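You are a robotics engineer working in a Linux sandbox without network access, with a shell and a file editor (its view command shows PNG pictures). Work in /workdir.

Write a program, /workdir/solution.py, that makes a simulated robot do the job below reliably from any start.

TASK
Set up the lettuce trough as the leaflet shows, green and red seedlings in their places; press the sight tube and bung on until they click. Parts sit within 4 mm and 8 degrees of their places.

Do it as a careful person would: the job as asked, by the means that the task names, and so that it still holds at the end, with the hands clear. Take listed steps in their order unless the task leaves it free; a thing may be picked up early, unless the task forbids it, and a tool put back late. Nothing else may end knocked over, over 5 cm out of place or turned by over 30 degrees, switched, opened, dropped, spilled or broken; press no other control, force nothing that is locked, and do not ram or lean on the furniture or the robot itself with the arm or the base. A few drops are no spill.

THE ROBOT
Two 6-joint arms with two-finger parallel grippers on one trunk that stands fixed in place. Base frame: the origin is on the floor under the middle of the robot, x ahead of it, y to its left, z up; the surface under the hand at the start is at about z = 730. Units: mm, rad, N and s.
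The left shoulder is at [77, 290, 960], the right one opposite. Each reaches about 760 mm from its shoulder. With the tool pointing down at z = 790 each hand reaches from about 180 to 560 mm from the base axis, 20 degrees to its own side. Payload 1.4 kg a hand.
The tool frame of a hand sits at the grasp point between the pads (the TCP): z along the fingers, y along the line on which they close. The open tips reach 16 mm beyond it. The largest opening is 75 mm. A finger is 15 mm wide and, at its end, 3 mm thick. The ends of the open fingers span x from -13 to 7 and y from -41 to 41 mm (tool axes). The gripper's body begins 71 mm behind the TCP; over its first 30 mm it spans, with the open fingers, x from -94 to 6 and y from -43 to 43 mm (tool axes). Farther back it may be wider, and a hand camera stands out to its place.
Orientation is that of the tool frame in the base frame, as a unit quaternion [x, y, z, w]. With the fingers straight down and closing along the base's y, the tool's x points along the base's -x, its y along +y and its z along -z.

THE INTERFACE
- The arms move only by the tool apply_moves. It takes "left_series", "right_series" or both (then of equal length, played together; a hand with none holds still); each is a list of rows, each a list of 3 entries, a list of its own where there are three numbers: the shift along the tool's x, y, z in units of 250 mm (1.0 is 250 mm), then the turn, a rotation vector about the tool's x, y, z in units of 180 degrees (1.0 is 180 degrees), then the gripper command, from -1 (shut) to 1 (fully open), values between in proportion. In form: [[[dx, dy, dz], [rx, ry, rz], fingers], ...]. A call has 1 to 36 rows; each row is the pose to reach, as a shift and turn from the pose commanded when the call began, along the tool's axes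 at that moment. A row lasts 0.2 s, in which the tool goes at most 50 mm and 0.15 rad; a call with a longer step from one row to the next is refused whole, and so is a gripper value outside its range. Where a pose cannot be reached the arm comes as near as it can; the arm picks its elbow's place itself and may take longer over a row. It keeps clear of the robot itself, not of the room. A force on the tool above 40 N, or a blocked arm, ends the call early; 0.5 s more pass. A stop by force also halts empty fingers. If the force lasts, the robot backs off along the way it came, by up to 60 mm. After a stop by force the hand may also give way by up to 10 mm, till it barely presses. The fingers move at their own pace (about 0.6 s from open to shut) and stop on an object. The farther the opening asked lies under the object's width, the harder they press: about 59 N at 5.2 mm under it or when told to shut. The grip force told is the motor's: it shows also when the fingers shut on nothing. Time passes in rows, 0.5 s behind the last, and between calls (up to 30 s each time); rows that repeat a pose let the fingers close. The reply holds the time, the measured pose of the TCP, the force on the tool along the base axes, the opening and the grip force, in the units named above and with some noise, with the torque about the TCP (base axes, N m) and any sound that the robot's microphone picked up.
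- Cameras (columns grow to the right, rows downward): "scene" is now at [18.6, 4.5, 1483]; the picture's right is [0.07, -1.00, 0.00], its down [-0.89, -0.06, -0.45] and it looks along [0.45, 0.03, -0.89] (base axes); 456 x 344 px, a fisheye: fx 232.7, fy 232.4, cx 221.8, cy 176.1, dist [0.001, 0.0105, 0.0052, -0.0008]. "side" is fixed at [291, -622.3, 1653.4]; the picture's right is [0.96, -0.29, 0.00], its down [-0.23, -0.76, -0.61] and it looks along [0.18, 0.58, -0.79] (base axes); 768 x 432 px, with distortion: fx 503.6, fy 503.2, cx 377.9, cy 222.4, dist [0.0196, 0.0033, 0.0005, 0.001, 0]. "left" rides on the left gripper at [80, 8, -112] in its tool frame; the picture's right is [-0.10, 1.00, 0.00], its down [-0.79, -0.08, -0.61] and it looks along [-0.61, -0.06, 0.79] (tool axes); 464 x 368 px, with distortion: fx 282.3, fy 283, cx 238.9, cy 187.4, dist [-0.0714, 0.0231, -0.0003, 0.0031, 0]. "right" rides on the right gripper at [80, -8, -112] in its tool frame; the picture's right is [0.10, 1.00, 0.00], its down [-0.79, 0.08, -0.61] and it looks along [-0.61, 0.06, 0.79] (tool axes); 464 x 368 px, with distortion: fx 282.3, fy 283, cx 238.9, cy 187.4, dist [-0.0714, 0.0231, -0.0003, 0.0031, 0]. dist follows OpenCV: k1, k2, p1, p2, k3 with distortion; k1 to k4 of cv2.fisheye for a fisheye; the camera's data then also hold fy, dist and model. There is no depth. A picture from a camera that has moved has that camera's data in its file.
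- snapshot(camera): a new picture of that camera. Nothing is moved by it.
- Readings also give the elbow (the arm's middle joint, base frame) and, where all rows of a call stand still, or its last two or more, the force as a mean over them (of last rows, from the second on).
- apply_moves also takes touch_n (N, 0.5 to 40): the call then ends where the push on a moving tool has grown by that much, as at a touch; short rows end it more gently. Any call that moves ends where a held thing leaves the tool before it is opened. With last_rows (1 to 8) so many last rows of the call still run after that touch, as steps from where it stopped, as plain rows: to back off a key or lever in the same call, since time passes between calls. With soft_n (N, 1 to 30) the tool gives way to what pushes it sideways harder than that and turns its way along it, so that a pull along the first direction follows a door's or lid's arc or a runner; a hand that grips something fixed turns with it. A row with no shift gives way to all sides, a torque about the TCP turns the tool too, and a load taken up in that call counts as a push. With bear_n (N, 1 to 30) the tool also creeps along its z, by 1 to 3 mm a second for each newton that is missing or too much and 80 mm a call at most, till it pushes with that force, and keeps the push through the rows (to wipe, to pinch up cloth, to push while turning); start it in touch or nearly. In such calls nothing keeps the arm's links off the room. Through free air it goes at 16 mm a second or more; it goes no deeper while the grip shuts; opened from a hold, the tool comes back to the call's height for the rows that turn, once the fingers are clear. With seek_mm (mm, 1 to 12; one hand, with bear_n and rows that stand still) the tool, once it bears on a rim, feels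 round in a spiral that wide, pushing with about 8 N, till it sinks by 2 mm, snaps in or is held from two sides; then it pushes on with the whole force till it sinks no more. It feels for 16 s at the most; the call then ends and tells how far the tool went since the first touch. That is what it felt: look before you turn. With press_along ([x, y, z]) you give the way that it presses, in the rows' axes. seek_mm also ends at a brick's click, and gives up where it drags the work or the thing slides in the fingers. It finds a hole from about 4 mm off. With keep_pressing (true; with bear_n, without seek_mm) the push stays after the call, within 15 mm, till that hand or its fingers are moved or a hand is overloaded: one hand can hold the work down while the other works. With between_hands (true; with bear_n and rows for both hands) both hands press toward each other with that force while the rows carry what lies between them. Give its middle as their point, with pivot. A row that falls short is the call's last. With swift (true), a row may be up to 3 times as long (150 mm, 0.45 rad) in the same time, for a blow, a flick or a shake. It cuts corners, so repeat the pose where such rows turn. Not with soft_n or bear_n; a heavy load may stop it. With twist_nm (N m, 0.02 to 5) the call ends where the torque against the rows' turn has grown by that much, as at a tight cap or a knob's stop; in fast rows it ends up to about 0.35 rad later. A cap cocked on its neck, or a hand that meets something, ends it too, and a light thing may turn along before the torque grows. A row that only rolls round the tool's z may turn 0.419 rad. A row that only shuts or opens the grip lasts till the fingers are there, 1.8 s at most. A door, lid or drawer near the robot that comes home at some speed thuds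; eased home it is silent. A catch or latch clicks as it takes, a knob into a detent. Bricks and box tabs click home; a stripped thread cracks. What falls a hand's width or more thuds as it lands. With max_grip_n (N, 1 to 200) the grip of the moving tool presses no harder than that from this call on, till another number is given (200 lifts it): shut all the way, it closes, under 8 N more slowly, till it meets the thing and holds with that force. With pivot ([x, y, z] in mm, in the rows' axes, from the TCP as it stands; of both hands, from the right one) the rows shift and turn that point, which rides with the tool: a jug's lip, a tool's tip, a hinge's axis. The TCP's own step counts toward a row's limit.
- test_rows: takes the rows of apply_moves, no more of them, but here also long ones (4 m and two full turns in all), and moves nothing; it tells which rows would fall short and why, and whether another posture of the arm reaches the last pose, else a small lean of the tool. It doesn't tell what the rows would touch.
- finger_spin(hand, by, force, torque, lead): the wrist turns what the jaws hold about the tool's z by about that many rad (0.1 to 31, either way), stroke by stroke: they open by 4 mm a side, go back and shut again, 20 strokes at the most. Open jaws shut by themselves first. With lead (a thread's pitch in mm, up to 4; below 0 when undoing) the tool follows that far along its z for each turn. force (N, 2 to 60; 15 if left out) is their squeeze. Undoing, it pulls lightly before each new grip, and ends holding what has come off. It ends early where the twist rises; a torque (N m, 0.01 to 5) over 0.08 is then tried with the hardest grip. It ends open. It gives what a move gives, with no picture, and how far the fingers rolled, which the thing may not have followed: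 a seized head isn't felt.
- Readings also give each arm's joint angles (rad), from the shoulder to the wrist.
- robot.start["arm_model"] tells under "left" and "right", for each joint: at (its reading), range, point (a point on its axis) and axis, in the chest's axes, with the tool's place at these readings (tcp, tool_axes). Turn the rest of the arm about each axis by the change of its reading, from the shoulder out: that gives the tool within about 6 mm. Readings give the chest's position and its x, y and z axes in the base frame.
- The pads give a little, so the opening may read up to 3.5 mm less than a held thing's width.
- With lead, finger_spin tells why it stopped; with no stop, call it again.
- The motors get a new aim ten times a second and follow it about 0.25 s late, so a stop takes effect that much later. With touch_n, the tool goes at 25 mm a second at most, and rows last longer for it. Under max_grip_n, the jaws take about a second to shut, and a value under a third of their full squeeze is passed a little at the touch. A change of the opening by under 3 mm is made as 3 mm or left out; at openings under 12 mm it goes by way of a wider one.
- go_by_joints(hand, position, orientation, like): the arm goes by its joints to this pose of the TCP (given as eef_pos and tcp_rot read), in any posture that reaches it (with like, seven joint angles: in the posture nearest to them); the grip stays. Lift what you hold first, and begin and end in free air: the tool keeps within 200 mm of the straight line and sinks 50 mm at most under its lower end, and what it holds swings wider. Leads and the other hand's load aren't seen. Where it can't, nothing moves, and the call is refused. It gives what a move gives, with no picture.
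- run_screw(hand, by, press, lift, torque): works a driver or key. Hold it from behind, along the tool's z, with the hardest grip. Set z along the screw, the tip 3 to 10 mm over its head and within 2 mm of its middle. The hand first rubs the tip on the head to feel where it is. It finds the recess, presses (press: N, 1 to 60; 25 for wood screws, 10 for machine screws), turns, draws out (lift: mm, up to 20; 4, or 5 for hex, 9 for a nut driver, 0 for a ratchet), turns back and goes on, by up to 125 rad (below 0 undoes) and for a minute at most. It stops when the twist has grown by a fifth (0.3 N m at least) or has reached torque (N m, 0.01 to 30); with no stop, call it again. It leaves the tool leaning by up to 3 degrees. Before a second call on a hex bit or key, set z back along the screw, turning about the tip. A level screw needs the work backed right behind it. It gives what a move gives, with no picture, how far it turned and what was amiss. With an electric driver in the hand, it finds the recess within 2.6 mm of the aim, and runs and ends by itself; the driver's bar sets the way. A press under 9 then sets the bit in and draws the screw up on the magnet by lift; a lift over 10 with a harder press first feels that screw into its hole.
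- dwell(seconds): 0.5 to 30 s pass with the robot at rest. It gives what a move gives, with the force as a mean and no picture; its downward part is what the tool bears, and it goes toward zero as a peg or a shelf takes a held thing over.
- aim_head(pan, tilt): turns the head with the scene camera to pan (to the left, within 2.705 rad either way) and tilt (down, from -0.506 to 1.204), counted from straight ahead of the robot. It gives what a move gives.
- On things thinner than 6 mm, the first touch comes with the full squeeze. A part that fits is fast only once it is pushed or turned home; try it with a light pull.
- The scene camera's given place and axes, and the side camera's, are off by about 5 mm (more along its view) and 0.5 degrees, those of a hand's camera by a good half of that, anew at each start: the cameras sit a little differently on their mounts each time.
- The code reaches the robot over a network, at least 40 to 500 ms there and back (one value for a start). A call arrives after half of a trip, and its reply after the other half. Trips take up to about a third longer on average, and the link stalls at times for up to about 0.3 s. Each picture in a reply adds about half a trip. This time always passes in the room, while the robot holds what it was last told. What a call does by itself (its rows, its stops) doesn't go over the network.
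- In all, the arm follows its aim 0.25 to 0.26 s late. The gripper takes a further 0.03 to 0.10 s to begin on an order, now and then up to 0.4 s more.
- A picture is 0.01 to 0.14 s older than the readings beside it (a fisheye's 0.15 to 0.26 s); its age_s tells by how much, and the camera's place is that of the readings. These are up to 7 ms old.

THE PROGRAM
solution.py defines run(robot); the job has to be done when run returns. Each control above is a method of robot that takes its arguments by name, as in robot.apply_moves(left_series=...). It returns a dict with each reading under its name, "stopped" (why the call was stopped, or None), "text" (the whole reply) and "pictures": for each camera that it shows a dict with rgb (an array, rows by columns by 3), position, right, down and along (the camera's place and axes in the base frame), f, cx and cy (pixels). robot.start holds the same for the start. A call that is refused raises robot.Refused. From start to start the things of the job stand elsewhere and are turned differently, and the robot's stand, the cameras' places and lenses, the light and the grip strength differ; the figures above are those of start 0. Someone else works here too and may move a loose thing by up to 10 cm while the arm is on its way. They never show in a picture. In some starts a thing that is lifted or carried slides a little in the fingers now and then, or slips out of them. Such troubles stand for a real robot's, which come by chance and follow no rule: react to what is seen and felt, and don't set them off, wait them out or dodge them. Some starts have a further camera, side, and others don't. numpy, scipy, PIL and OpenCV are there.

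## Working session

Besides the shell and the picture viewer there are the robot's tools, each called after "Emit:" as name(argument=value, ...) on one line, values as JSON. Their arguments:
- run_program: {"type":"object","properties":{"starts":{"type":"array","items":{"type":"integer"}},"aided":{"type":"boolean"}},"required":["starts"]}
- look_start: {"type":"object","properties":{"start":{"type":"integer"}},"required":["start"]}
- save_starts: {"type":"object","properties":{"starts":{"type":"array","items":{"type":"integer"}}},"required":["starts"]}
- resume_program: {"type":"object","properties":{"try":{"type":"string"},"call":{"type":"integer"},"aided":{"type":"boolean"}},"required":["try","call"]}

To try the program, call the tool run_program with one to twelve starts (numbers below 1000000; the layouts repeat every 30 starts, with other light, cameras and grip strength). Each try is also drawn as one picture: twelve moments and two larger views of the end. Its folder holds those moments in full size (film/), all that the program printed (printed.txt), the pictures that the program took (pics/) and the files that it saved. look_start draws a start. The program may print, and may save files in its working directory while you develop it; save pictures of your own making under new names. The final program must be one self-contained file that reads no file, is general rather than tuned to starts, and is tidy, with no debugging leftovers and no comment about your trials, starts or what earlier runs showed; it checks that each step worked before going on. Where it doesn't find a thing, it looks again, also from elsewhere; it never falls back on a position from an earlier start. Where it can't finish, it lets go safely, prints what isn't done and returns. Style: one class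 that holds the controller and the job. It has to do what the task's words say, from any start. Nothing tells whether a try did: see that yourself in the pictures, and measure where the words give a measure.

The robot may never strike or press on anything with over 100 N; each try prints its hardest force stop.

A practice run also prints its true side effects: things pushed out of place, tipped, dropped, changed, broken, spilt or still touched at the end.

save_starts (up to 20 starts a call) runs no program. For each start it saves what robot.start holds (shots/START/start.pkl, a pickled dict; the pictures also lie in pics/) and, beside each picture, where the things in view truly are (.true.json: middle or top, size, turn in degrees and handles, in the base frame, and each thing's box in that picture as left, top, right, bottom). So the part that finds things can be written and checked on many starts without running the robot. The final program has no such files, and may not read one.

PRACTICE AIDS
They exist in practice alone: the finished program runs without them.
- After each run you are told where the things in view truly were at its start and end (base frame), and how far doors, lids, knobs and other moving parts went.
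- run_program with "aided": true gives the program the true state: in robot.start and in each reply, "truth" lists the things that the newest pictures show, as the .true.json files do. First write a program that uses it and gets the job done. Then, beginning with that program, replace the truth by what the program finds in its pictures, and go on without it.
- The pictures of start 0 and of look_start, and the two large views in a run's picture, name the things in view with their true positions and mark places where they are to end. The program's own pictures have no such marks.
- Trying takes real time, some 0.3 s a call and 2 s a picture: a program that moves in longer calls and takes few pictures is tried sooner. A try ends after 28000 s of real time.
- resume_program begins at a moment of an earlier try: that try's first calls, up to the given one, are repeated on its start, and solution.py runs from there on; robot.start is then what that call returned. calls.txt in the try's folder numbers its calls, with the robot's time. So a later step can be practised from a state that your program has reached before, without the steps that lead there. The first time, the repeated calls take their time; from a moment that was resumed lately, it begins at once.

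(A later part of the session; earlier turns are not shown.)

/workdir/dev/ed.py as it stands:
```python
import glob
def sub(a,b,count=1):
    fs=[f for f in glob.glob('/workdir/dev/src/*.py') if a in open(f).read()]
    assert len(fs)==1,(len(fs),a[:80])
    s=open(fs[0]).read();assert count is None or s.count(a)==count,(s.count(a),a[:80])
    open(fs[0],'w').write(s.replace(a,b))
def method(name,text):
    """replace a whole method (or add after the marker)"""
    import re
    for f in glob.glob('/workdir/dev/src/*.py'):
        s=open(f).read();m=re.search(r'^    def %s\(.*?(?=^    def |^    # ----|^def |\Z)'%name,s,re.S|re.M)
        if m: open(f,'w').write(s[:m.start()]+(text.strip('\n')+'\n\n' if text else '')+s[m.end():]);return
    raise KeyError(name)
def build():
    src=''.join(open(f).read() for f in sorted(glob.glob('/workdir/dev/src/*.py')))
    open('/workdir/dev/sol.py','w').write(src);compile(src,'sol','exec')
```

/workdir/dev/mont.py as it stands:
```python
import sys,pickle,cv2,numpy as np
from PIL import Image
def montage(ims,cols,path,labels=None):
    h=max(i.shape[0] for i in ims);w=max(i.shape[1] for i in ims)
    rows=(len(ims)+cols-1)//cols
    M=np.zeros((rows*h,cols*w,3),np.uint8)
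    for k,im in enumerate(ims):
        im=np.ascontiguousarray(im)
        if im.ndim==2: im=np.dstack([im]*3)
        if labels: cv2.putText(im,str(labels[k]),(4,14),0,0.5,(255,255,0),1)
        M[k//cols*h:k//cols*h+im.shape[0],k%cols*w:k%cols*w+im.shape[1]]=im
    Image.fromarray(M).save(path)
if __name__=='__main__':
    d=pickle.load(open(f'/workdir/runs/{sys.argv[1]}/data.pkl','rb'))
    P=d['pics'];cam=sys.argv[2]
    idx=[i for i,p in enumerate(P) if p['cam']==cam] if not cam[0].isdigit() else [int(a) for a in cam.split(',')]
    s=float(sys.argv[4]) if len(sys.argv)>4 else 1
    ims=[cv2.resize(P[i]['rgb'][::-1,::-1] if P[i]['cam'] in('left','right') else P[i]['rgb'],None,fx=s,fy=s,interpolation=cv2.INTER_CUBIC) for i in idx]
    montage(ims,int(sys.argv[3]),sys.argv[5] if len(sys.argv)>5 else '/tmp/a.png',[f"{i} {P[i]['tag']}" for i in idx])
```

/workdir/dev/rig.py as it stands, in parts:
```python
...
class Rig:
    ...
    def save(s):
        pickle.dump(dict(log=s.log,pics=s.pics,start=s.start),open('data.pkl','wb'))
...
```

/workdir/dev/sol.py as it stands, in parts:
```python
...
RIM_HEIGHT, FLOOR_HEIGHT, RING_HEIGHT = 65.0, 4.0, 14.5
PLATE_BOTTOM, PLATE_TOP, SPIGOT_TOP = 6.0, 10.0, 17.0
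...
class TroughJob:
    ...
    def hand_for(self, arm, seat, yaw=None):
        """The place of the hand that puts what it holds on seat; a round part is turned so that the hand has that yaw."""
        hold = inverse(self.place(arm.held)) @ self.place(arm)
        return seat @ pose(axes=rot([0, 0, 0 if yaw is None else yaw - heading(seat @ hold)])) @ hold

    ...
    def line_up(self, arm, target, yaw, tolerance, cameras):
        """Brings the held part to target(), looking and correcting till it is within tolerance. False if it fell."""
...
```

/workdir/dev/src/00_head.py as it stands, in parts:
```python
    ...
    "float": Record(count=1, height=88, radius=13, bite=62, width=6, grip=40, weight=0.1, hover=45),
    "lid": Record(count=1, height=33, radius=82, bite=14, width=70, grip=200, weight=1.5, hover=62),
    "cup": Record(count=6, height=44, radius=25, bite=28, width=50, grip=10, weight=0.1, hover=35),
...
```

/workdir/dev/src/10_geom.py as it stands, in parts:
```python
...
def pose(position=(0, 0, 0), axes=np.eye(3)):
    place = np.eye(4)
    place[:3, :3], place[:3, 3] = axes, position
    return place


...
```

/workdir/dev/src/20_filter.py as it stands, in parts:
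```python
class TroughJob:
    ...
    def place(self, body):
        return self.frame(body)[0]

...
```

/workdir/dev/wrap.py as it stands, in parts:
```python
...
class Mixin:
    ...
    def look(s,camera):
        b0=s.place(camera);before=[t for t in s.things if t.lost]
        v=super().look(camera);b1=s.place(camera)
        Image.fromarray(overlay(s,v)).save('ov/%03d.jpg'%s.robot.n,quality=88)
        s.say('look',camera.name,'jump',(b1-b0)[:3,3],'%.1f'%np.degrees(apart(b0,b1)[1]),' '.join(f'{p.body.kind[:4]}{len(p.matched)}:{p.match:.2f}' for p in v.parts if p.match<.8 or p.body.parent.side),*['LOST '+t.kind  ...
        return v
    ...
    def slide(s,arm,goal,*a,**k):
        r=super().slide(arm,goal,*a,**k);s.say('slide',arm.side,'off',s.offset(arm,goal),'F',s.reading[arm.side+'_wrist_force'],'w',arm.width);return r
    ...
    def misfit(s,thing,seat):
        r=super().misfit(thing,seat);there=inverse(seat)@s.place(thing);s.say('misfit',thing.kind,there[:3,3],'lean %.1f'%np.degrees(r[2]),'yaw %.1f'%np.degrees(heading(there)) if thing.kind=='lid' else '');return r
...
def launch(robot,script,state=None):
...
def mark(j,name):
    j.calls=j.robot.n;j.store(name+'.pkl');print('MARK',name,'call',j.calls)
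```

```bash
cd /workdir/dev; cat src/40_move.py src/50_job.py; cat wrap.py
```

```text
    # ---- Moving

    def note(self, reply):
        self.reading = reply
        for arm in (self.left, self.right):
            axes = Rotation.from_quat(reply[arm.side + "_tcp_rot"]).as_matrix()
            rough = np.array(reply[arm.side + "_joint angles"])[JOINTS]
            arm.joints = backward(arm, pose(reply[arm.side + "_eef_pos"], axes), rough)[0]
            arm.width = reply[arm.side + "_gripper_width"]

    def send(self, arm, commands, **options):
        """Runs through commanded tool poses, one a row where the steps allow. False if the call was stopped."""
        poses = []
        for start, end in zip([arm.command] + commands, commands):
            distance, angle = apart(start, end)
            count = 1 + int(max(distance / 48, angle / 0.145))
            poses += [between(start, end, (k + 1) / count) for k in range(count)]
        while poses:
            steps = [inverse(arm.command) @ place for place in poses[:36]]
            rows = [[(step[:3, 3] / 250).tolist(), (rotvec(step[:3, :3]) / np.pi).tolist(),
                     2 * arm.opening / WIDEST - 1] for step in steps]
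            self.note(self.robot.apply_moves(**{arm.side + "_series": rows}, **options))
            if self.reading["stopped"]:
                arm.command = forward(arm, arm.joints)[0]
                return False
            arm.command, poses = poses[len(steps) - 1], poses[36:]
        return True

    def joints_for(self, arm, place, near):
        """The readings at which the hand truly is at this place, or None where it doesn't reach."""
        goal = inverse(self.foot(arm)) @ place @ inverse(nudge(self.state[arm.tool_errors]))
        true, miss = backward(arm, goal, near)
        joints = true - (self.joint_terms(arm, near, np.zeros(6)) * self.state[arm.joint_errors]).sum(0)
        joints = true - (self.joint_terms(arm, joints, np.zeros(6)) * self.state[arm.joint_errors]).sum(0)
        inside = (joints > arm.lowest + 0.05).all() and (joints < arm.highest - 0.05).all()
        return joints if miss < 0.5 and inside and joints[2] > STRAIGHTEST_ELBOW else None

    def within_reach(self, arm, place, near):
        """This place, drawn toward the shoulder as far as it takes to reach it, and the joints for it."""
        inward = pose(4 * unit((arm.points[1] - place[:3, 3]) * [1, 1, 0]))
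        for _ in range(40):
            joints = self.joints_for(arm, place, near)
            if joints is not None:
                return place, joints
            place = inward @ place
        raise RuntimeError(f"the {arm.side} hand can't reach {place[:3, 3].round()}")

    def follow(self, arm, path, push=None, **options):
        """Moves through joint readings. The commands lead by what friction takes, and ease off at the end.

        A push (N) is a force that the hand keeps up on the way; without one, the lags are learnt from the result.
        """
        lead, stroke, idle, commands = np.zeros(6), np.zeros(6), np.zeros(6), []
        middle, half = arm.lag.mean(0), (arm.lag[1] - arm.lag[0]) / 2
        force = np.array([0, 0, PARTS[arm.held.kind].weight if arm.held else 0]) + (0 if push is None else push)
        for before, joints in zip([arm.joints] + path, path):
            step = joints - before
            moving = abs(step) > 0.0008
            stroke = np.where(moving & (step * lead <= 0), 0, stroke) + abs(step)
            lead, idle = np.where(moving, np.sign(step), lead), np.where(moving, 0, idle + 1)
            tool, points, axes = forward(arm, joints)
            rest = joints + middle + np.cross(axes, carry(tool, FINGERTIP) - points) @ force / STIFFNESS
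            commands.append(rest + lead * half)
        arm.way = np.where(lead == 0, arm.way, lead)
        if not self.send(arm, [forward(arm, joints)[0] for joints in commands + commands[-1:] * 2 + [rest]], **options):
            return False
        if push is None:
            clean = (stroke > 0.9 * RUN_UP) & (idle == 0)
            arm.lag[(lead > 0).astype(int), np.arange(6)] += 0.5 * clean * np.clip(path[-1] - arm.joints, -0.012, 0.012)
        return True

    def settle(self, arm, goal):
        """Comes down on a place exactly: each joint that has to move ends on a stroke too long to stick in."""
        height = np.clip(self.place(arm)[2, 3] - goal[2, 3], 10, 70)
        above = self.within_reach(arm, raised(goal, height), arm.joints)[1]
        end = self.within_reach(arm, goal, arm.joints)[1]
        sinks, backlash = abs(end - above) > 0.004, self.state[arm.joint_errors[3]]
        way = np.sign(np.where(sinks, end - above, end - arm.joints))
        right = ~sinks & (abs(end - arm.way * backlash - arm.joints) < 0.0012)
        end = np.where(right, arm.joints, end - way * backlash)
        start = np.where(right, end, end - way * np.maximum(abs(end - above), RUN_UP))
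        path = [(arm.joints + start) / 2, start, start] + list(np.linspace(start, end, 3 + int(height / 14))[1:])
        return self.follow(arm, path)

    def slide(self, arm, goal, pace=12.0, push=None):
        """Moves the hand straight to a place, by pace (mm) a row."""
        start, path = self.place(arm), [arm.joints]
        count = 1 + int(apart(start, goal)[0] / pace)
        for k in range(count):
            path.append(self.within_reach(arm, between(start, goal, (k + 1) / count), path[-1])[1])
        way = np.where(abs(path[-1] - arm.joints) > 0.004, np.sign(path[-1] - arm.joints), arm.way)
        return self.follow(arm, [joints - way * self.state[arm.joint_errors[3]] for joints in path[1:]], push)

    def obstacles(self, arm, spared=None):
        return [(inverse(self.place(thing)), piece) for thing in self.things
                if not thing.lost and thing is not spared and thing.parent is not arm
                for piece in thing.form.solids if not piece.hollow]

    def clearance(self, obstacles, balls, place):
        """The least gap between balls that ride with the hand and the table or the obstacles."""
        points = carry(place, balls[:, :3])
        gap = (points[:, 2] - balls[:, 3]).min() - self.place(self.table)[2, 3]
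        for into, piece in obstacles:
            local = carry(into, points)
            near = np.linalg.norm(local - piece.centre, axis=1) - balls[:, 3] < piece.radius + 25
            if near.any():
                gaps = (local[near] @ piece.planes[:, :3].T + piece.planes[:, 3]).max(1) - balls[near, 3]
                gap = min(gap, gaps.min())
        return gap

    def travel(self, arm, goal):
        """Goes up, across at the lowest height that is clear of everything, and down to goal."""
        start, obstacles, balls = self.place(arm), self.obstacles(arm), hand_cloud(max(arm.opening, arm.width))
        balls[:, 3] = np.maximum(balls[:, 3], 0)
        if arm.held:
            foot = lattice(np.linspace(-82, 82, 15), np.linspace(-152, 152, 27), [0]) if arm.held is self.lid \
                else lathe((PARTS[arm.held.kind].radius, 0), (6, 0), corners=12)
            balls = np.vstack([balls, np.c_[carry(inverse(start) @ self.place(arm.held), foot), np.zeros(len(foot))]])
        distance, angle = apart(start, goal)
        shares = (1 - np.cos(np.linspace(0, np.pi, 3 + int(max(distance / 26, angle / 0.08))))) / 2
        for level in min(start[2, 3], goal[2, 3]) + np.arange(0, 200, 10):
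            ends = [raised(place, max(level - place[2, 3], 0)) for place in (start, goal)]
            if all(self.clearance(obstacles, balls, between(*ends, share)) > 15 for share in shares):
                break
        places = [between(start, ends[0], share) for share in np.linspace(0, 1, 2 + int(apart(start, ends[0])[0] / 22))[1:]]
        places += [between(*ends, share) for share in shares]
        places += [between(ends[1], goal, share) for share in np.linspace(0, 1, 2 + int(apart(ends[1], goal)[0] / 18))]
        path = [arm.joints]
        for place in places:
            path.append(self.within_reach(arm, place, path[-1])[1])
        return self.follow(arm, path[1:])

    def set_fingers(self, arm, opening, grip=200):
        arm.opening = opening
        return self.send(arm, [arm.command] * 2, max_grip_n=grip)

    def bearing(self, arm, point):
        return np.arctan2(*(point[:2] - arm.points[0, :2])[::-1])

    def viewpoint(self, arm, point, distance, slope, yaw=None):
        """The place of the hand from which its camera sees a point just below the fingertips."""
        axes = hand_axes(self.bearing(arm, point) if yaw is None else yaw, 1.1 - slope)
        return pose(point - axes @ (arm.camera.base[:3, 3] + distance * np.array([-0.45, 0, 0.89])), axes)

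    def rest_place(self, arm):
        return pose([260, arm.sign * 450, self.place(self.table)[2, 3] + 240], hand_axes(0, 0))

    def park(self, arm):
        if apart(self.place(arm), self.rest_place(arm))[0] > 60:
            self.travel(arm, self.rest_place(arm))

    def wake(self):
        """Takes both hands out of the head's view; going by joints also makes their commanded poses known."""
        for arm in (self.left, self.right):
            arm.command = self.rest_place(arm)
            self.note(self.robot.go_by_joints(hand=arm.side, position=arm.command[:3, 3].tolist(),
                                              orientation=Rotation.from_matrix(arm.command[:3, :3]).as_quat().tolist()))
        self.note(self.robot.aim_head(pan=0, tilt=0.95))

    # ---- Finding, taking and placing

    def lost(self):
        return [thing for thing in self.things if thing.lost]

    def search(self):
        """Looks for what is lost: with the head, then from several places with each free hand."""
        if not self.lost():
            return
        for arm in (self.left, self.right):
            self.park(arm)
        self.spot(self.look(self.head))
        for ahead, aside in ((30, 300), (130, 270), (-40, 400), (0, 120)):
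            for arm in (self.left, self.right):
                if self.lost() and not self.trough.lost and not arm.held:
                    arm.opening = WIDEST
                    point = self.place(self.trough)[:3, 3] + [ahead, arm.sign * aside, 0]
                    self.travel(arm, self.viewpoint(arm, point, 340, 0.85))
                    self.spot(self.look(arm.camera))
                    if aside < 200:
                        self.park(arm)

    def holds(self, arm, kind, place, tilt):
        """Places of the hand that hold a part standing at this place, the most natural first."""
        point = carry(place, [0, 0, PARTS[kind].bite])
        turns = np.radians([0, 12, -12, 24, -24, 36, -36, 50, -50])
        yaws = [heading(place)] if kind == "lid" else self.bearing(arm, point) + turns
        return [pose(point - hand_axes(yaw, tilt) @ FINGERTIP, hand_axes(yaw, tilt)) for yaw in yaws]

    def roomiest(self, arm, places, opening, obstacles, lift):
        """Of the places that the hand reaches, also lifted, the one with most room: (room, place)."""
        best, balls = (-100, None), hand_cloud(opening)
        for rank, place in enumerate(places):
            room = min(self.clearance(obstacles, balls, place), 14) - 0.6 * rank
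            if room > best[0] and all(self.joints_for(arm, raised(place, up), MID_POSTURE) is not None
                                      for up in (0, lift)):
                best = room, place
        return best

    def plan_hold(self, arm, thing, seat):
        """The place of the hand, in the part's frame, that suits both where it stands and its seat."""
        part, obstacles, best = PARTS[thing.kind], self.obstacles(arm, thing), (-8, None)
        for tilt in np.radians(np.arange(20, 61, 3)):
            room, hold = self.roomiest(arm, self.holds(arm, thing.kind, self.place(thing), tilt),
                                       min(part.width + 24, WIDEST), obstacles, part.hover)
            if room - 6 * tilt > best[0]:
                room = min(room, self.roomiest(arm, self.holds(arm, thing.kind, seat, tilt),
                                               part.width + 10, obstacles, 50)[0])
                if room - 6 * tilt > best[0]:
                    best = room - 6 * tilt, inverse(self.place(thing)) @ hold
        return best[1]

    def offset(self, arm, goal):
        """How far the hand is from goal: ahead, sideways and up."""
        return rot([0, 0, -heading(goal)]) @ (self.place(arm)[:3, 3] - goal[:3, 3])

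    def close_in(self, arm, thing, hold, cameras):
        """Brings the open fingers round a part, looking on the way. False if it isn't where it was thought to be."""
        part, planned = PARTS[thing.kind], self.place(thing)
        spare = (arm.opening - part.width) / 2
        self.travel(arm, raised(planned @ hold, part.hover))
        for attempt in range(7):
            views = [self.look(camera) for camera in cameras]
            if not any(self.shown(view, thing) for view in views) or apart(planned, self.place(thing))[0] > 15:
                self.spot(views[-1])
                return False
            goal = self.place(thing) @ hold
            ahead, aside, up = self.offset(arm, goal)
            if max(abs(ahead), abs(up), abs(aside) - 1) < 2.5 + 0.3 * attempt:
                return True
            if spare > 8:
                self.settle(arm, goal)
            elif abs(aside) < 0.8 + 0.15 * attempt and up > part.hover - 8:
                self.slide(arm, goal)
            elif up > 6:
                self.settle(arm, raised(goal, part.hover))
            else:
                return abs(ahead) < 5
        return False

    def fetch(self, arm, thing, seat, watchers=()):
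        """Takes a part and lifts it a little. False if it isn't in the hand after that."""
        part, hold = PARTS[thing.kind], self.plan_hold(arm, thing, seat)
        opening = arm.opening = min(part.width + 24, WIDEST)
        if hold is None or not self.close_in(arm, thing, hold, [*watchers, arm.camera]):
            return False
        self.set_fingers(arm, 0, part.grip)
        if not -6 < arm.width - part.width < 4:
            self.set_fingers(arm, opening)
            return False
        hand, place = self.place(arm), self.place(thing)
        aside = (inverse(hand) @ place @ [0, 0, part.bite, 1])[1]
        place = pose(-aside * hand[:3, 1]) @ place
        self.assume(thing, arm, place, [1.2, 0.5, 1.2, 0.012, 0.03, 0.012], inverse(place) @ hand)
        arm.held = thing
        self.slide(arm, raised(hand, 20), 7, np.zeros(3))
        return all(self.still_held(arm, self.look(camera)) for camera in (*watchers, arm.camera))

    def still_held(self, arm, view):
        thing = arm.held
        if arm.width > PARTS[thing.kind].width - 6 and arm.width > 2 and not thing.lost:
            return True
        self.assume(thing, self.table, self.place(thing), [0] * 6)
        thing.lost, arm.held = True, None
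        return False

    def hand_for(self, arm, seat, yaw=None):
        """The place of the hand that puts what it holds on seat; a round part is turned so that the hand has that yaw."""
        hold = inverse(self.place(arm.held)) @ self.place(arm)
        return seat @ pose(axes=rot([0, 0, 0 if yaw is None else yaw - heading(seat @ hold)])) @ hold

    def choose_yaw(self, arm, seat):
        yaws = self.bearing(arm, seat[:3, 3]) + np.radians([0, 12, -12, 24, -24, 36, -36, 50, -50])
        places = [self.hand_for(arm, seat, yaw) for yaw in yaws]
        place = self.roomiest(arm, places, arm.width + 10, self.obstacles(arm), 40)[1]
        return heading(places[0] if place is None else place)

    def misfit(self, thing, seat):
        """How far a part's foot is beside and above its seat, and how much it leans."""
        there = inverse(seat) @ self.place(thing)
        return np.hypot(*there[:2, 3]), there[2, 3], lean(there)

    def line_up(self, arm, target, yaw, tolerance, cameras):
        """Brings the held part to target(), looking and correcting till it is within tolerance. False if it fell."""
        for attempt in range(6):
            for camera in cameras:
                if not self.still_held(arm, self.look(camera)):
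                    return False
            beside, above, _ = self.misfit(arm.held, target())
            if beside < tolerance + 0.2 * attempt and abs(above) < 3 or attempt == 5:
                return True
            self.settle(arm, self.hand_for(arm, target(), yaw))

    def let_go(self, arm, parent, seat, sigmas):
        """Opens the fingers; the part is then expected at seat, riding on parent."""
        thing, arm.held = arm.held, None
        self.set_fingers(arm, min(arm.width + 14, WIDEST), PARTS[thing.kind].grip)
        self.assume(thing, parent, seat, sigmas)
        part = PARTS[thing.kind]
        self.slide(arm, raised(self.place(arm), part.height - part.bite + 15))
        arm.opening = min(part.width + 30, WIDEST)
        return self.look(arm.camera)

    def drop_in(self, arm, thing, parent, spot, entry, release, tolerance):
        """Takes a round part and sets it into its seat, which lies at spot in parent's frame."""
        def seat(height=0.0):
            return self.place(parent) @ pose(np.add(spot, [0, 0, height]))
        if not self.fetch(arm, thing, seat(release)):
            return False
        yaw = self.choose_yaw(arm, seat(release))
        self.travel(arm, self.hand_for(arm, seat(entry + 25), yaw))
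        if not self.line_up(arm, lambda: seat(entry + 5), yaw, tolerance, [arm.camera]):
            return False
        self.slide(arm, self.hand_for(arm, seat(release), yaw), 8, np.zeros(3))
        self.look(arm.camera)
        self.let_go(arm, parent, seat(), [1, 1, 1.5, 0.03, 0.03, 0])
        return True

"""development wrapper: logging, overlays, truth comparison"""
import sys,time,pickle,os,traceback
import sol
from sol import *
from PIL import Image
np.set_printoptions(precision=1,suppress=True,linewidth=200)
NAMES={'lettuce trough':'trough','level float':'float','trough lid':'lid','net cup':'cup','sight tube':'tube'}
class Spy:
    def __init__(s,robot,log): s._r=robot;s._log=log;s.start=robot.start;s.Refused=robot.Refused;s.n=0;s.truth=None
    def __getattr__(s,name):
        f=getattr(s._r,name)
        def g(**kw):
            r=f(**kw);s.n+=1;s._log.append((name,kw,r))
            if 'truth' in r: s.truth=r['truth']
            if name!='snapshot':
                t=[l for l in r['text'].split('\n') if not l.startswith(('left','right','chest','head','time','stops so','truth'))]
                if t: print('   #',s.n,'TEXT',t)
            return r
        return g
def overlay(j,v,sc=1.5):
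    im=cv2.resize(v.picture['rgb'],None,fx=sc,fy=sc,interpolation=cv2.INTER_CUBIC)
    for p in getattr(v,'parts',[]):
        px,n=j.draw(v,j.place(p.body),p.edges)
        for u,m in zip(px,p.matched):
            if np.abs(u).max()<2000: cv2.circle(im,tuple((((u+.5)*sc-.5)*16).astype(int)),13,(255,255,0) if m else (255,0,255),-1,cv2.LINE_AA,4)
    return im if v.camera.name=='scene' else im[::-1,::-1]
class Mixin:
    quiet=False
    def setup(s):
        os.makedirs('ov',exist_ok=True);s.t0=time.time()
    def say(s,*a): print('#%d t%.0f'%(s.robot.n,s.reading['time']),*a)
    def look(s,camera):
        b0=s.place(camera);before=[t for t in s.things if t.lost]
        v=super().look(camera);b1=s.place(camera)
        Image.fromarray(overlay(s,v)).save('ov/%03d.jpg'%s.robot.n,quality=88)
        s.say('look',camera.name,'jump',(b1-b0)[:3,3],'%.1f'%np.degrees(apart(b0,b1)[1]),' '.join(f'{p.body.kind[:4]}{len(p.matched)}:{p.match:.2f}' for p in v.parts if p.match<.8 or p.body.parent.side),*['LOST '+t.kind for t in s.things if t.lost and all(t is not b for b in before)],s.compare(v))
        return v
    def compare(s,v):
        T=s.robot.truth
        if not T: return ''
        T=T['things'] if isinstance(T,dict) else T
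        tr=[t for t in T if t['name']=='lettuce trough']
        if tr: s.ref=pose(np.array(tr[0]['centre'])-[0,0,34],rot([0,0,np.radians(tr[0]['yaw']+90)]))
        if not hasattr(s,'ref') or s.trough.lost: return ''
        out=''
        for th in s.things:
            if th.parent is s.table and th is not getattr(s,'focus',None) or th.lost or th.kind=='bung' or th.parent is not s.table and not th.parent.side and th is not getattr(s,'focus',None): continue
            c=carry(inverse(s.place(s.trough))@s.place(th),[0,0,{'cup':22.5}.get(th.kind,PARTS[th.kind].height/2)])
            m=[(carry(inverse(s.ref),t['centre']),t) for t in T if NAMES.get(t['name'],'seedling' if 'seedling' in t['name'] else '')==th.kind]
            if m:
                b,t=min(m,key=lambda a:np.linalg.norm(a[0]-c));out+=f' | {th.kind} true {b} tilt {t["tilt"]} err {c-b} lean {np.degrees(lean(s.place(th))):.1f}'
        return out
    def adopt(s,view,thing,place):
        r=super().adopt(view,thing,place);s.say('adopt',thing.kind,place[:3,3],r);return r
    def settle(s,arm,goal,*a,**k):
        r=super().settle(arm,goal,*a,**k);s.say('settle',arm.side,'off',s.offset(arm,goal),'ang %.1f'%np.degrees(apart(s.place(arm),goal)[1]),'lag',(arm.lag*1000).round().astype(int).tolist());return r
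    def slide(s,arm,goal,*a,**k):
        r=super().slide(arm,goal,*a,**k);s.say('slide',arm.side,'off',s.offset(arm,goal),'F',s.reading[arm.side+'_wrist_force'],'w',arm.width);return r
    def travel(s,arm,goal,*a,**k):
        r=super().travel(arm,goal,*a,**k);s.say('travel',arm.side,goal[:3,3],'off',s.offset(arm,goal),'w',arm.width);return r
    def set_fingers(s,arm,*a,**k):
        r=super().set_fingers(arm,*a,**k);s.say('fingers',a,'w',arm.width,'f',s.reading[arm.side+'_grasp_force']);return r
    def plan_hold(s,arm,thing,*a,**k):
        s.focus=thing;h=super().plan_hold(arm,thing,*a,**k)
        if h is None: s.say('PLAN',thing.kind,None)
        else: M=s.place(thing)@h;s.say('PLAN',thing.kind,s.place(thing)[:3,3],'yaw %.0f tilt %.0f room %.0f'%(np.degrees(heading(M)),180-np.degrees(lean(M)),s.clearance(s.obstacles(arm,thing),hand_cloud(min(75,PARTS[thing.kind].width+24)),M)),'real %.0f'%(time.time()-s.t0))
        return h
    def misfit(s,thing,seat):
        r=super().misfit(thing,seat);there=inverse(seat)@s.place(thing);s.say('misfit',thing.kind,there[:3,3],'lean %.1f'%np.degrees(r[2]),'yaw %.1f'%np.degrees(heading(there)) if thing.kind=='lid' else '');return r
    def store(s,name='state.pkl'):
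        d={k:v for k,v in vars(s).items() if k!='robot'};pickle.dump(d,open(name,'wb'))
class Job(Mixin,TroughJob): pass
def launch(robot,script,state=None):
    log=[];spy=Spy(robot,log)
    if state:
        j=Job.__new__(Job);vars(j).update(pickle.load(open(state,'rb')));j.robot=spy;spy.n=j.calls
    else: j=Job(spy)
    j.setup()
    try: script(j)
    except Exception: traceback.print_exc(file=sys.stdout)
    pickle.dump(dict(start=dict(robot.start),log=log),open('log.pkl','wb'))
    print('real %.0f sim %.0f calls %d'%(time.time()-j.t0,j.reading['time'],spy.n))
def mark(j,name):
    j.calls=j.robot.n;j.store(name+'.pkl');print('MARK',name,'call',j.calls)
```

```bash
cd /workdir; tail -40 runs/012_start8/printed.txt; cat dev/ov.py; cat dev/replay.py; ls runs/012_start8 runs/012_start8/ov; cd dev; python3 ov.py 12 46,47,48,50
```

```text
#33 t67 travel right [ 433.  -144.7  907.9] off [0.3 0.6 0.1] w 74.9
#34 t67 look right jump [-0.4 -0.4  0.2] 0.3 trou121:0.79 cup13:0.77 cup9:0.22 fing64:0.94 fing67:0.93  | float true [  31. -118.   48.] tilt 0 err [-0.7 -0.2 -0.3] lean 0.1
#34 t67 PLAN lid [672.7  26.7 739.7] yaw -0 tilt 50 room 12 real 3
#35 t73 travel left [665.1  26.7 829.9] off [-0.8  0.9  2.1] w 74.9
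#36 t73 look right jump [0.1 0.2 0. ] 0.1 trou113:0.80 cup13:0.77 cup9:0.22 fing64:0.88 fing67:0.94  | lid true [174.   0.  16.] tilt 0 err [-0.4 -0.7  0.5] lean 0.0
#37 t73 look left jump [-1.  -1.1  2.5] 0.0 fing66:0.97 fing63:1.00  | lid true [174.   0.  16.] tilt 0 err [-0.4 -0.8  0.5] lean 0.0
#38 t77 slide left off [-2.3  0.9 -1.8] F [0.6, -0.3, -0.5] w 74.9
#39 t77 look right jump [0.2 0.3 0. ] 0.1 trou111:0.79 cup13:0.77 cup9:0.22 fing64:0.86 fing67:0.94  | lid true [174.   0.  16.] tilt 0 err [-0.4 -0.8  0.5] lean 0.0
#40 t77 look left jump [ 0.6 -0.5  0.6] 0.1   | lid true [174.   0.  16.] tilt 0 err [-0.4 -0.8  0.5] lean 0.0
#41 t79 fingers (0, 200) w 69.5 f 54.0
#42 t81 slide left off [ -4.1   1.5 -13. ] F [1.7, -0.9, -2.7] w 69.5
#43 t81 look right jump [0.2 0.3 0.2] 0.1 lid41:1.00 cup13:0.77 cup9:0.22 fing64:0.89 fing67:0.96  | lid true [170.   2.  22.] tilt 1 err [-0.9 -0.4  0.4] lean 1.7
#44 t81 look left jump [0.8 0.4 0.4] 0.1   | lid true [170.   2.  22.] tilt 1 err [-0.1 -0.1  0.9] lean 1.6
MARK lidheld call 44
#45 t86 travel left [489.2  28.  875.3] off [-1.5 -0.1 -7.7] w 69.5
#46 t86 look right jump [ 0.3  0.2 -0.4] 0.1 trou86:0.77 lid167:0.89 cup4:0.75 fing64:0.67 fing67:0.96  | lid true [ -2.   3. 117.] tilt 1 err [-1.7 -1.3  0.6] lean 1.0
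#47 t86 look left jump [1.4 0.9 0.6] 0.3 floa20:0.55 lid172:0.99  | lid true [ -2.   3. 117.] tilt 1 err [-0.3  0.1  0.5] lean 1.0
#48 t86 look scene jump [ 0.7 -0.3  0.3] 0.1 lid39:0.96  | lid true [ -2.   3. 117.] tilt 1 err [-0.5  0.2  0.4] lean 1.0
MARK lidover call 48
#49 t90 settle left off [-2.   0.6 -3.2] ang 1.0 lag [[-6, -19, -13, -23, -9, -9], [6, 18, 13, 13, 14, 12]]
#50 t90 look right jump [ 0.1  0.4 -0.1] 0.1 trou83:0.78 lid185:0.89 fing64:0.67 fing67:0.97  | lid true [  0.   1. 109.] tilt 1 err [-2.  -1.  -0.2] lean 0.8
#50 t90 misfit lid [-2.2  0.2 33.6] lean 0.8 yaw -0.6
MARK lidover2 call 50
real 31 sim 90 calls 50
import sys,glob,numpy as np
from PIL import Image
from mont import montage
run=glob.glob(f'/workdir/runs/{int(sys.argv[1]):03d}_*')[0]
fs=sorted(glob.glob(run+'/ov/*.jpg'));a=sys.argv[2]
if '-' in a: lo,hi=map(int,a.split('-'));fs=[f for f in fs if lo<=int(f[-7:-4])<=hi]
else: fs=[f for f in fs if int(f[-7:-4]) in list(map(int,a.split(',')))]
fs=fs[:12];cols=2 if len(fs)<=4 else 3 if len(fs)<=9 else 4;sc={2:1,3:.8,4:.62}[cols]
ims=[Image.open(f) for f in fs];ims=[np.array(i.resize((int(i.width*sc),int(i.height*sc)),Image.LANCZOS)) for i in ims]
montage(ims,cols,'/tmp/a.png',[f[-7:-4] for f in fs])
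import glob,pickle,sys
from wrap import *
class Replay:
    class Refused(Exception): pass
    def __init__(s,n):
        s.dir=glob.glob(f'/workdir/runs/{n:03d}_*')[0];d=pickle.load(open(s.dir+'/log.pkl','rb'));s.start=d['start'];s.log=d['log'];s.k=0
    def __getattr__(s,name):
        def g(**kw):
            n,k,r=s.log[s.k];s.k+=1
            assert n==name,(n,name,s.k);return r
        return g
runs/012_start8:
calls.txt
film
film.png
lidheld.pkl
lidover.pkl
lidover2.pkl
log.pkl
ov
pics
printed.txt
solution.py

runs/012_start8/ov:
034.jpg
036.jpg
037.jpg
039.jpg
040.jpg
043.jpg
044.jpg
046.jpg
047.jpg
048.jpg
050.jpg
```

View /workdir/start0/pics/000_scene.png

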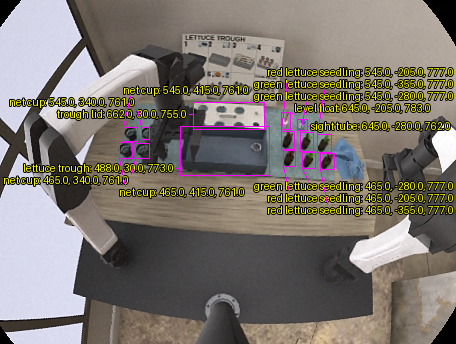

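View /tmp/a.png

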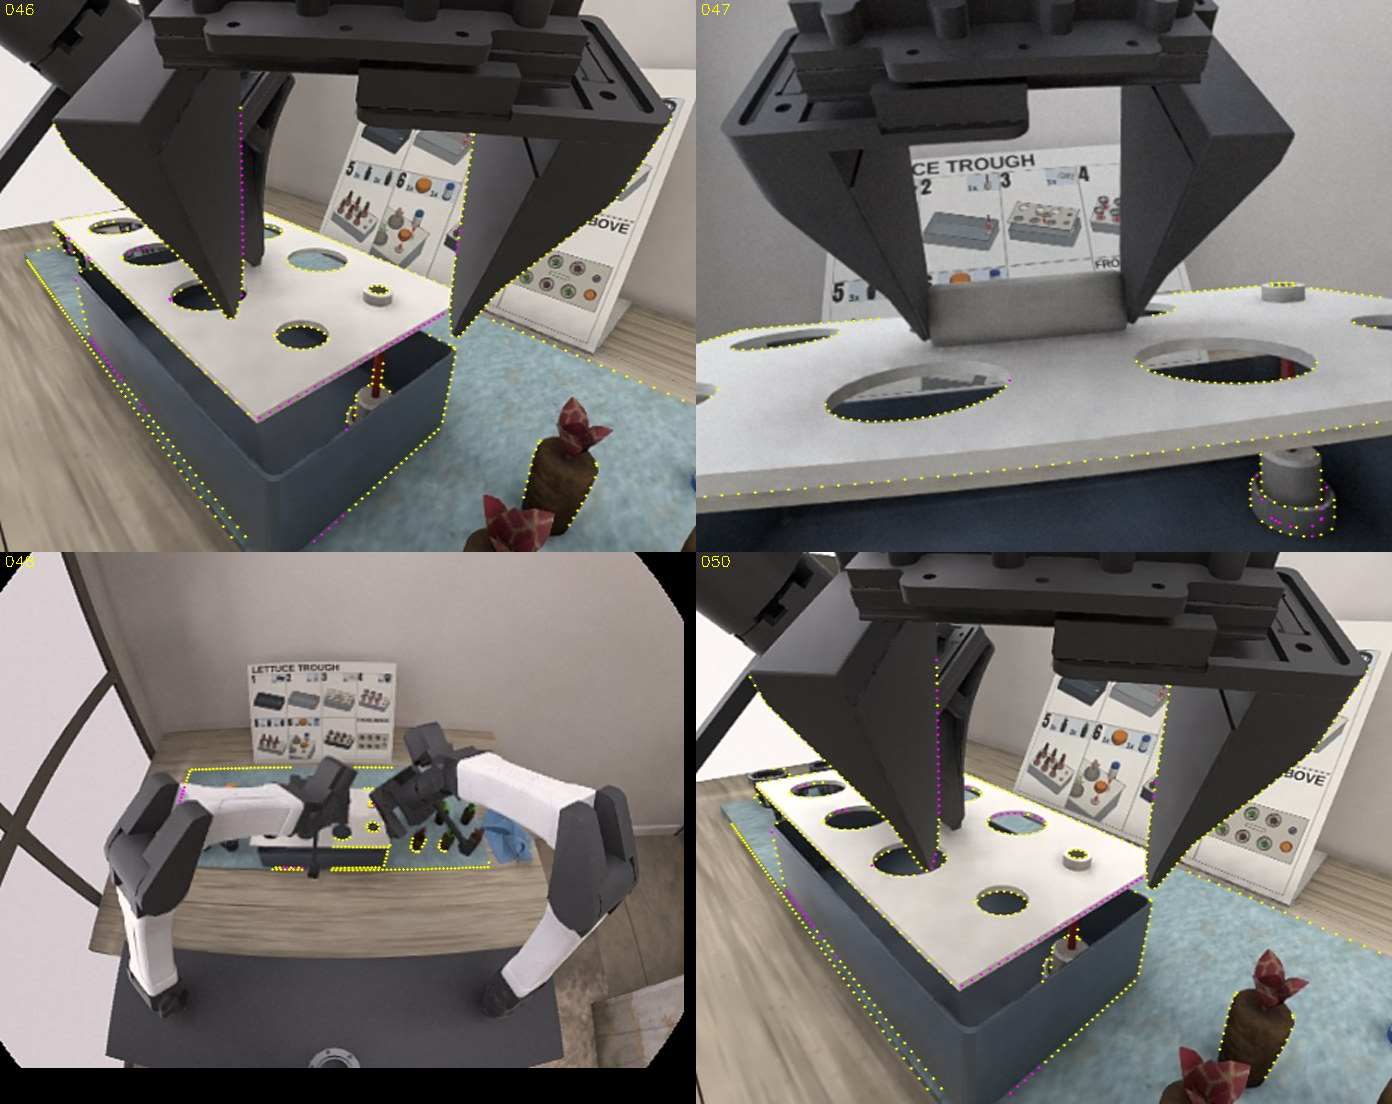

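```bash
cd /workdir/dev; python3 - <<'E'
from ed import *
sub('grip=200, weight=1.5','grip=200, weight=2.6')
build()
E
cat > /workdir/solution.py <<'E'
import sys
sys.path.insert(0,'/workdir/dev')
from wrap import *
def script(j):
    L=j.left;cams=[j.right.camera,L.camera]
    def seat(h=0): return j.place(j.trough)@pose([0,0,RIM_HEIGHT-PLATE_BOTTOM+h])
    j.line_up(L,lambda:seat(34),None,1.0,cams)
    j.slide(L,j.hand_for(L,seat(12)),6,np.zeros(3))
    [j.look(c) for c in cams];j.misfit(j.lid,seat());mark(j,'lid12')
    j.slide(L,j.hand_for(L,seat(0)),4,np.zeros(3))
    [j.look(c) for c in cams];j.misfit(j.lid,seat())
    j.slide(L,j.hand_for(L,seat(0)),4,np.array([0,0,-5.]))
    [j.look(c) for c in cams];j.misfit(j.lid,seat());mark(j,'lid0')
def run(robot): launch(robot,script,'/workdir/runs/012_start8/lidover2.pkl')
E
```

```text
(no output)
```

Emit:
resume_program(try="012_start8", call=50, aided=true)

```text
start 8: the program ran to its end; ended at 114 s after 23 calls; force stops 0; side effects: trough lid is still touched; picture: runs/013_start8/film.png
truly, at the start (base frame, mm): lettuce trough middle [488.0, 30.0, 773.0], turned -90.0 degrees; level float middle [645.0, -205.0, 783.0], turned -90.0 degrees; trough lid middle [662.0, 30.0, 755.0], turned -90.0 degrees; net cup middle [465.0, 265.0, 761.0], turned -90.0 degrees; green lettuce seedling middle [465.0, -280.0, 777.0], turned -90.0 degrees; net cup middle [465.0, 340.0, 761.0], turned -90.0 degrees; red lettuce seedling middle [465.0, -205.0, 777.0], turned -40.0 degrees; net cup middle [465.0, 415.0, 761.0], turned -90.0 degrees; green lettuce seedling middle [545.0, -280.0, 777.0], turned 10.0 degrees; net cup middle [545.0, 265.0, 761.0], turned -90.0 degrees; red lettuce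 seedling middle [465.0, -355.0, 777.0], turned 60.0 degrees; net cup middle [545.0, 340.0, 761.0], turned -90.0 degrees; green lettuce seedling middle [545.0, -355.0, 777.0], turned 110.0 degrees; net cup middle [545.0, 415.0, 761.0], turned -90.0 degrees; red lettuce seedling middle [545.0, -205.0, 777.0], turned 160.0 degrees; sight tube middle [645.0, -280.0, 762.0], turned -90.0 degrees
truly, at the end (base frame, mm): lettuce trough middle [488.0, 30.0, 773.0], turned -90.0 degrees; level float middle [519.0, -88.0, 787.0], turned -75.0 degrees; trough lid middle [490.0, 28.0, 822.0], turned -90.0 degrees; net cup middle [465.0, 265.0, 761.0], turned -90.0 degrees; green lettuce seedling middle [465.0, -280.0, 777.0], turned -90.0 degrees; net cup middle [465.0, 340.0, 761.0], turned -90.0 degrees; red lettuce seedling middle [465.0, -205.0, 777.0], turned -40.0 degrees; net cup middle [465.0, 415.0, 761.0], turned -90.0 degrees; green lettuce seedling middle [545.0, -280.0, 777.0], turned 10.0 degrees; net cup middle [545.0, 265.0, 761.0], turned -90.0 degrees; red lettuce seedling middle [465.0, -355.0, 777.0], turned 60.0 degrees; net cup middle [545.0, 340.0, 761.0], turned -90.0 degrees; green lettuce seedling middle [545.0, -355.0, 777.0], turned 110.0 degrees; net cup middle [545.0, 415.0, 761.0], turned -90.0 degrees; red lettuce seedling middle [545.0, -205.0, 777.0], turned 160.0 degrees; sight tube middle [645.0, -280.0, 762.0], turned -90.0 degrees
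0. ] 0.0 trou84:0.80 lid163:0.91 cup4:0.75 fing64:0.67 fing67:0.97  | lid true [  2.  -1. 114.] tilt 1 err [-0.9 -0.5  0.1] lean 0.6
#58 t97 look left jump [0.9 0.1 0.5] 0.2 floa25:0.68 lid171:0.98  | lid true [  2.  -1. 114.] tilt 1 err [-0.   0.2  0.7] lean 0.6
#58 t97 misfit lid [ 2.1 -0.9  5.2] lean 0.6 yaw 0.1
#59 t101 settle left off [1.2 0.8 0.9] ang 0.6 lag [[-6, -19, -13, -16, -14, -9], [6, 25, 16, 13, 12, 11]]
#60 t101 look right jump [0.1 0.6 0.1] 0.0 lid175:0.89 fing64:0.70 fing67:0.97  | lid true [  2.   1. 111.] tilt 1 err [-0.8 -0.5 -0.3] lean 0.5
#61 t101 look left jump [0.9 0.1 0.5] 0.2 floa21:0.76 lid171:0.99  | lid true [  2.   1. 111.] tilt 1 err [0.2 0.1 0.3] lean 0.6
#61 t101 misfit lid [2.3 1.1 1.8] lean 0.6 yaw 0.5
#62 t104 settle left off [0.4 0.6 0.8] ang 0.2 lag [[-6, -19, -13, -18, -15, -9], [6, 26, 17, 13, 12, 11]]
#63 t104 look right jump [0.1 0.5 0.2] 0.0 trou83:0.80 lid175:0.87 fing64:0.69 fing67:0.97  | lid true [  1.   0. 111.] tilt 0 err [-0.8  0.2 -0.8] lean 0.1
#64 t104 look left jump [0.6 0.  0.8] 0.1 floa19:0.79 lid171:0.99  | lid true [  1.   0. 111.] tilt 0 err [-0.3  0.1  0.1] lean 0.0
#64 t104 misfit lid [0.7 0.1 1.6] lean 0.0 yaw 0.1
#65 t107 slide left off [ 0.9 -0.5  0.7] F [-0.1, 0.0, -2.4] w 69.5
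#66 t107 look right jump [ 0.1  0.5 -0.1] 0.1 trou75:0.79 lid189:0.95 fing64:0.59 fing67:0.97  | lid true [ 2.  0. 89.] tilt 0 err [-1.4 -1.3 -0.9] lean 0.3
#67 t107 look left jump [1.1 0.1 0.7] 0.1 trou23:0.61 floa9:0.56 lid169:0.99  | lid true [ 2. -1. 89.] tilt 0 err [-0.2 -0.1 -0.2] lean 0.3
#67 t107 misfit lid [ 1.8 -1.2 13.3] lean 0.3 yaw 0.1
MARK lid12 call 67
#68 t110 slide left off [ 1.8 -1.7  6.1] F [-2.1, 0.2, 0.6] w 69.5
#69 t110 look right jump [ 0.   0.6 -0.2] 0.1 trou73:0.79 lid190:0.95 fing64:0.70 fing67:0.97  | lid true [ 2. -1. 83.] tilt 1 err [-0.3 -1.1 -1. ] lean 0.9
#70 t110 look left jump [0.6 0.3 0.9] 0.1 trou9:0.22 floa4:0.75 lid167:1.00  | lid true [ 2. -1. 83.] tilt 1 err [ 0.2 -0.9 -0.3] lean 0.8
#70 t110 misfit lid [ 2.4 -2.   7.2] lean 0.8 yaw 0.1
#71 t113 slide left off [-0.  -2.2  4.6] F [-4.7, 3.1, 6.2] w 69.5
#72 t113 look right jump [-0.   0.6 -0.2] 0.0 trou74:0.76 lid191:0.98 fing64:0.64 fing67:0.97  | lid true [ 2. -2. 83.] tilt 1 err [-1.1 -0.8 -1.7] lean 0.9
#73 t113 look left jump [1.4 0.2 0.8] 0.2 trou9:0.33 lid167:0.99  | lid true [ 2. -2. 83.] tilt 1 err [ 0.4 -0.3 -0.8] lean 1.0
#73 t113 misfit lid [ 2.6 -2.4  6.7] lean 1.0 yaw 0.2
MARK lid0 call 73
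real 38 sim 113 calls 73
```

```bash
cd /workdir; ls runs/013_start8/pics | tail -30; python3 - <<'E'
from PIL import Image
import glob,numpy as np
fs=sorted(glob.glob('runs/013_start8/pics/*.png'))[-6:]
print(fs)
ims=[Image.open(f).rotate(180).resize((928,736),Image.LANCZOS) for f in (fs[0],fs[1],fs[-2],fs[-1])]
M=Image.new('RGB',(1856,1472))
for i,im in enumerate(ims): M.paste(im,((i%2)*928,(i//2)*736))
M.save('/tmp/a.png')
E
```

```text
066_left.json
066_left.png
069_right.json
069_right.png
070_left.json
070_left.png
072_right.json
072_right.png
073_left.json
073_left.png
076_right.json
076_right.png
077_left.json
077_left.png
079_right.json
079_right.png
080_left.json
080_left.png
083_right.json
083_right.png
084_left.json
084_left.png
086_right.json
086_right.png
087_left.json
087_left.png
090_right.json
090_right.png
091_left.json
091_left.png
['runs/013_start8/pics/083_right.png', 'runs/013_start8/pics/084_left.png', 'runs/013_start8/pics/086_right.png', 'runs/013_start8/pics/087_left.png', 'runs/013_start8/pics/090_right.png', 'runs/013_start8/pics/091_left.png']
```

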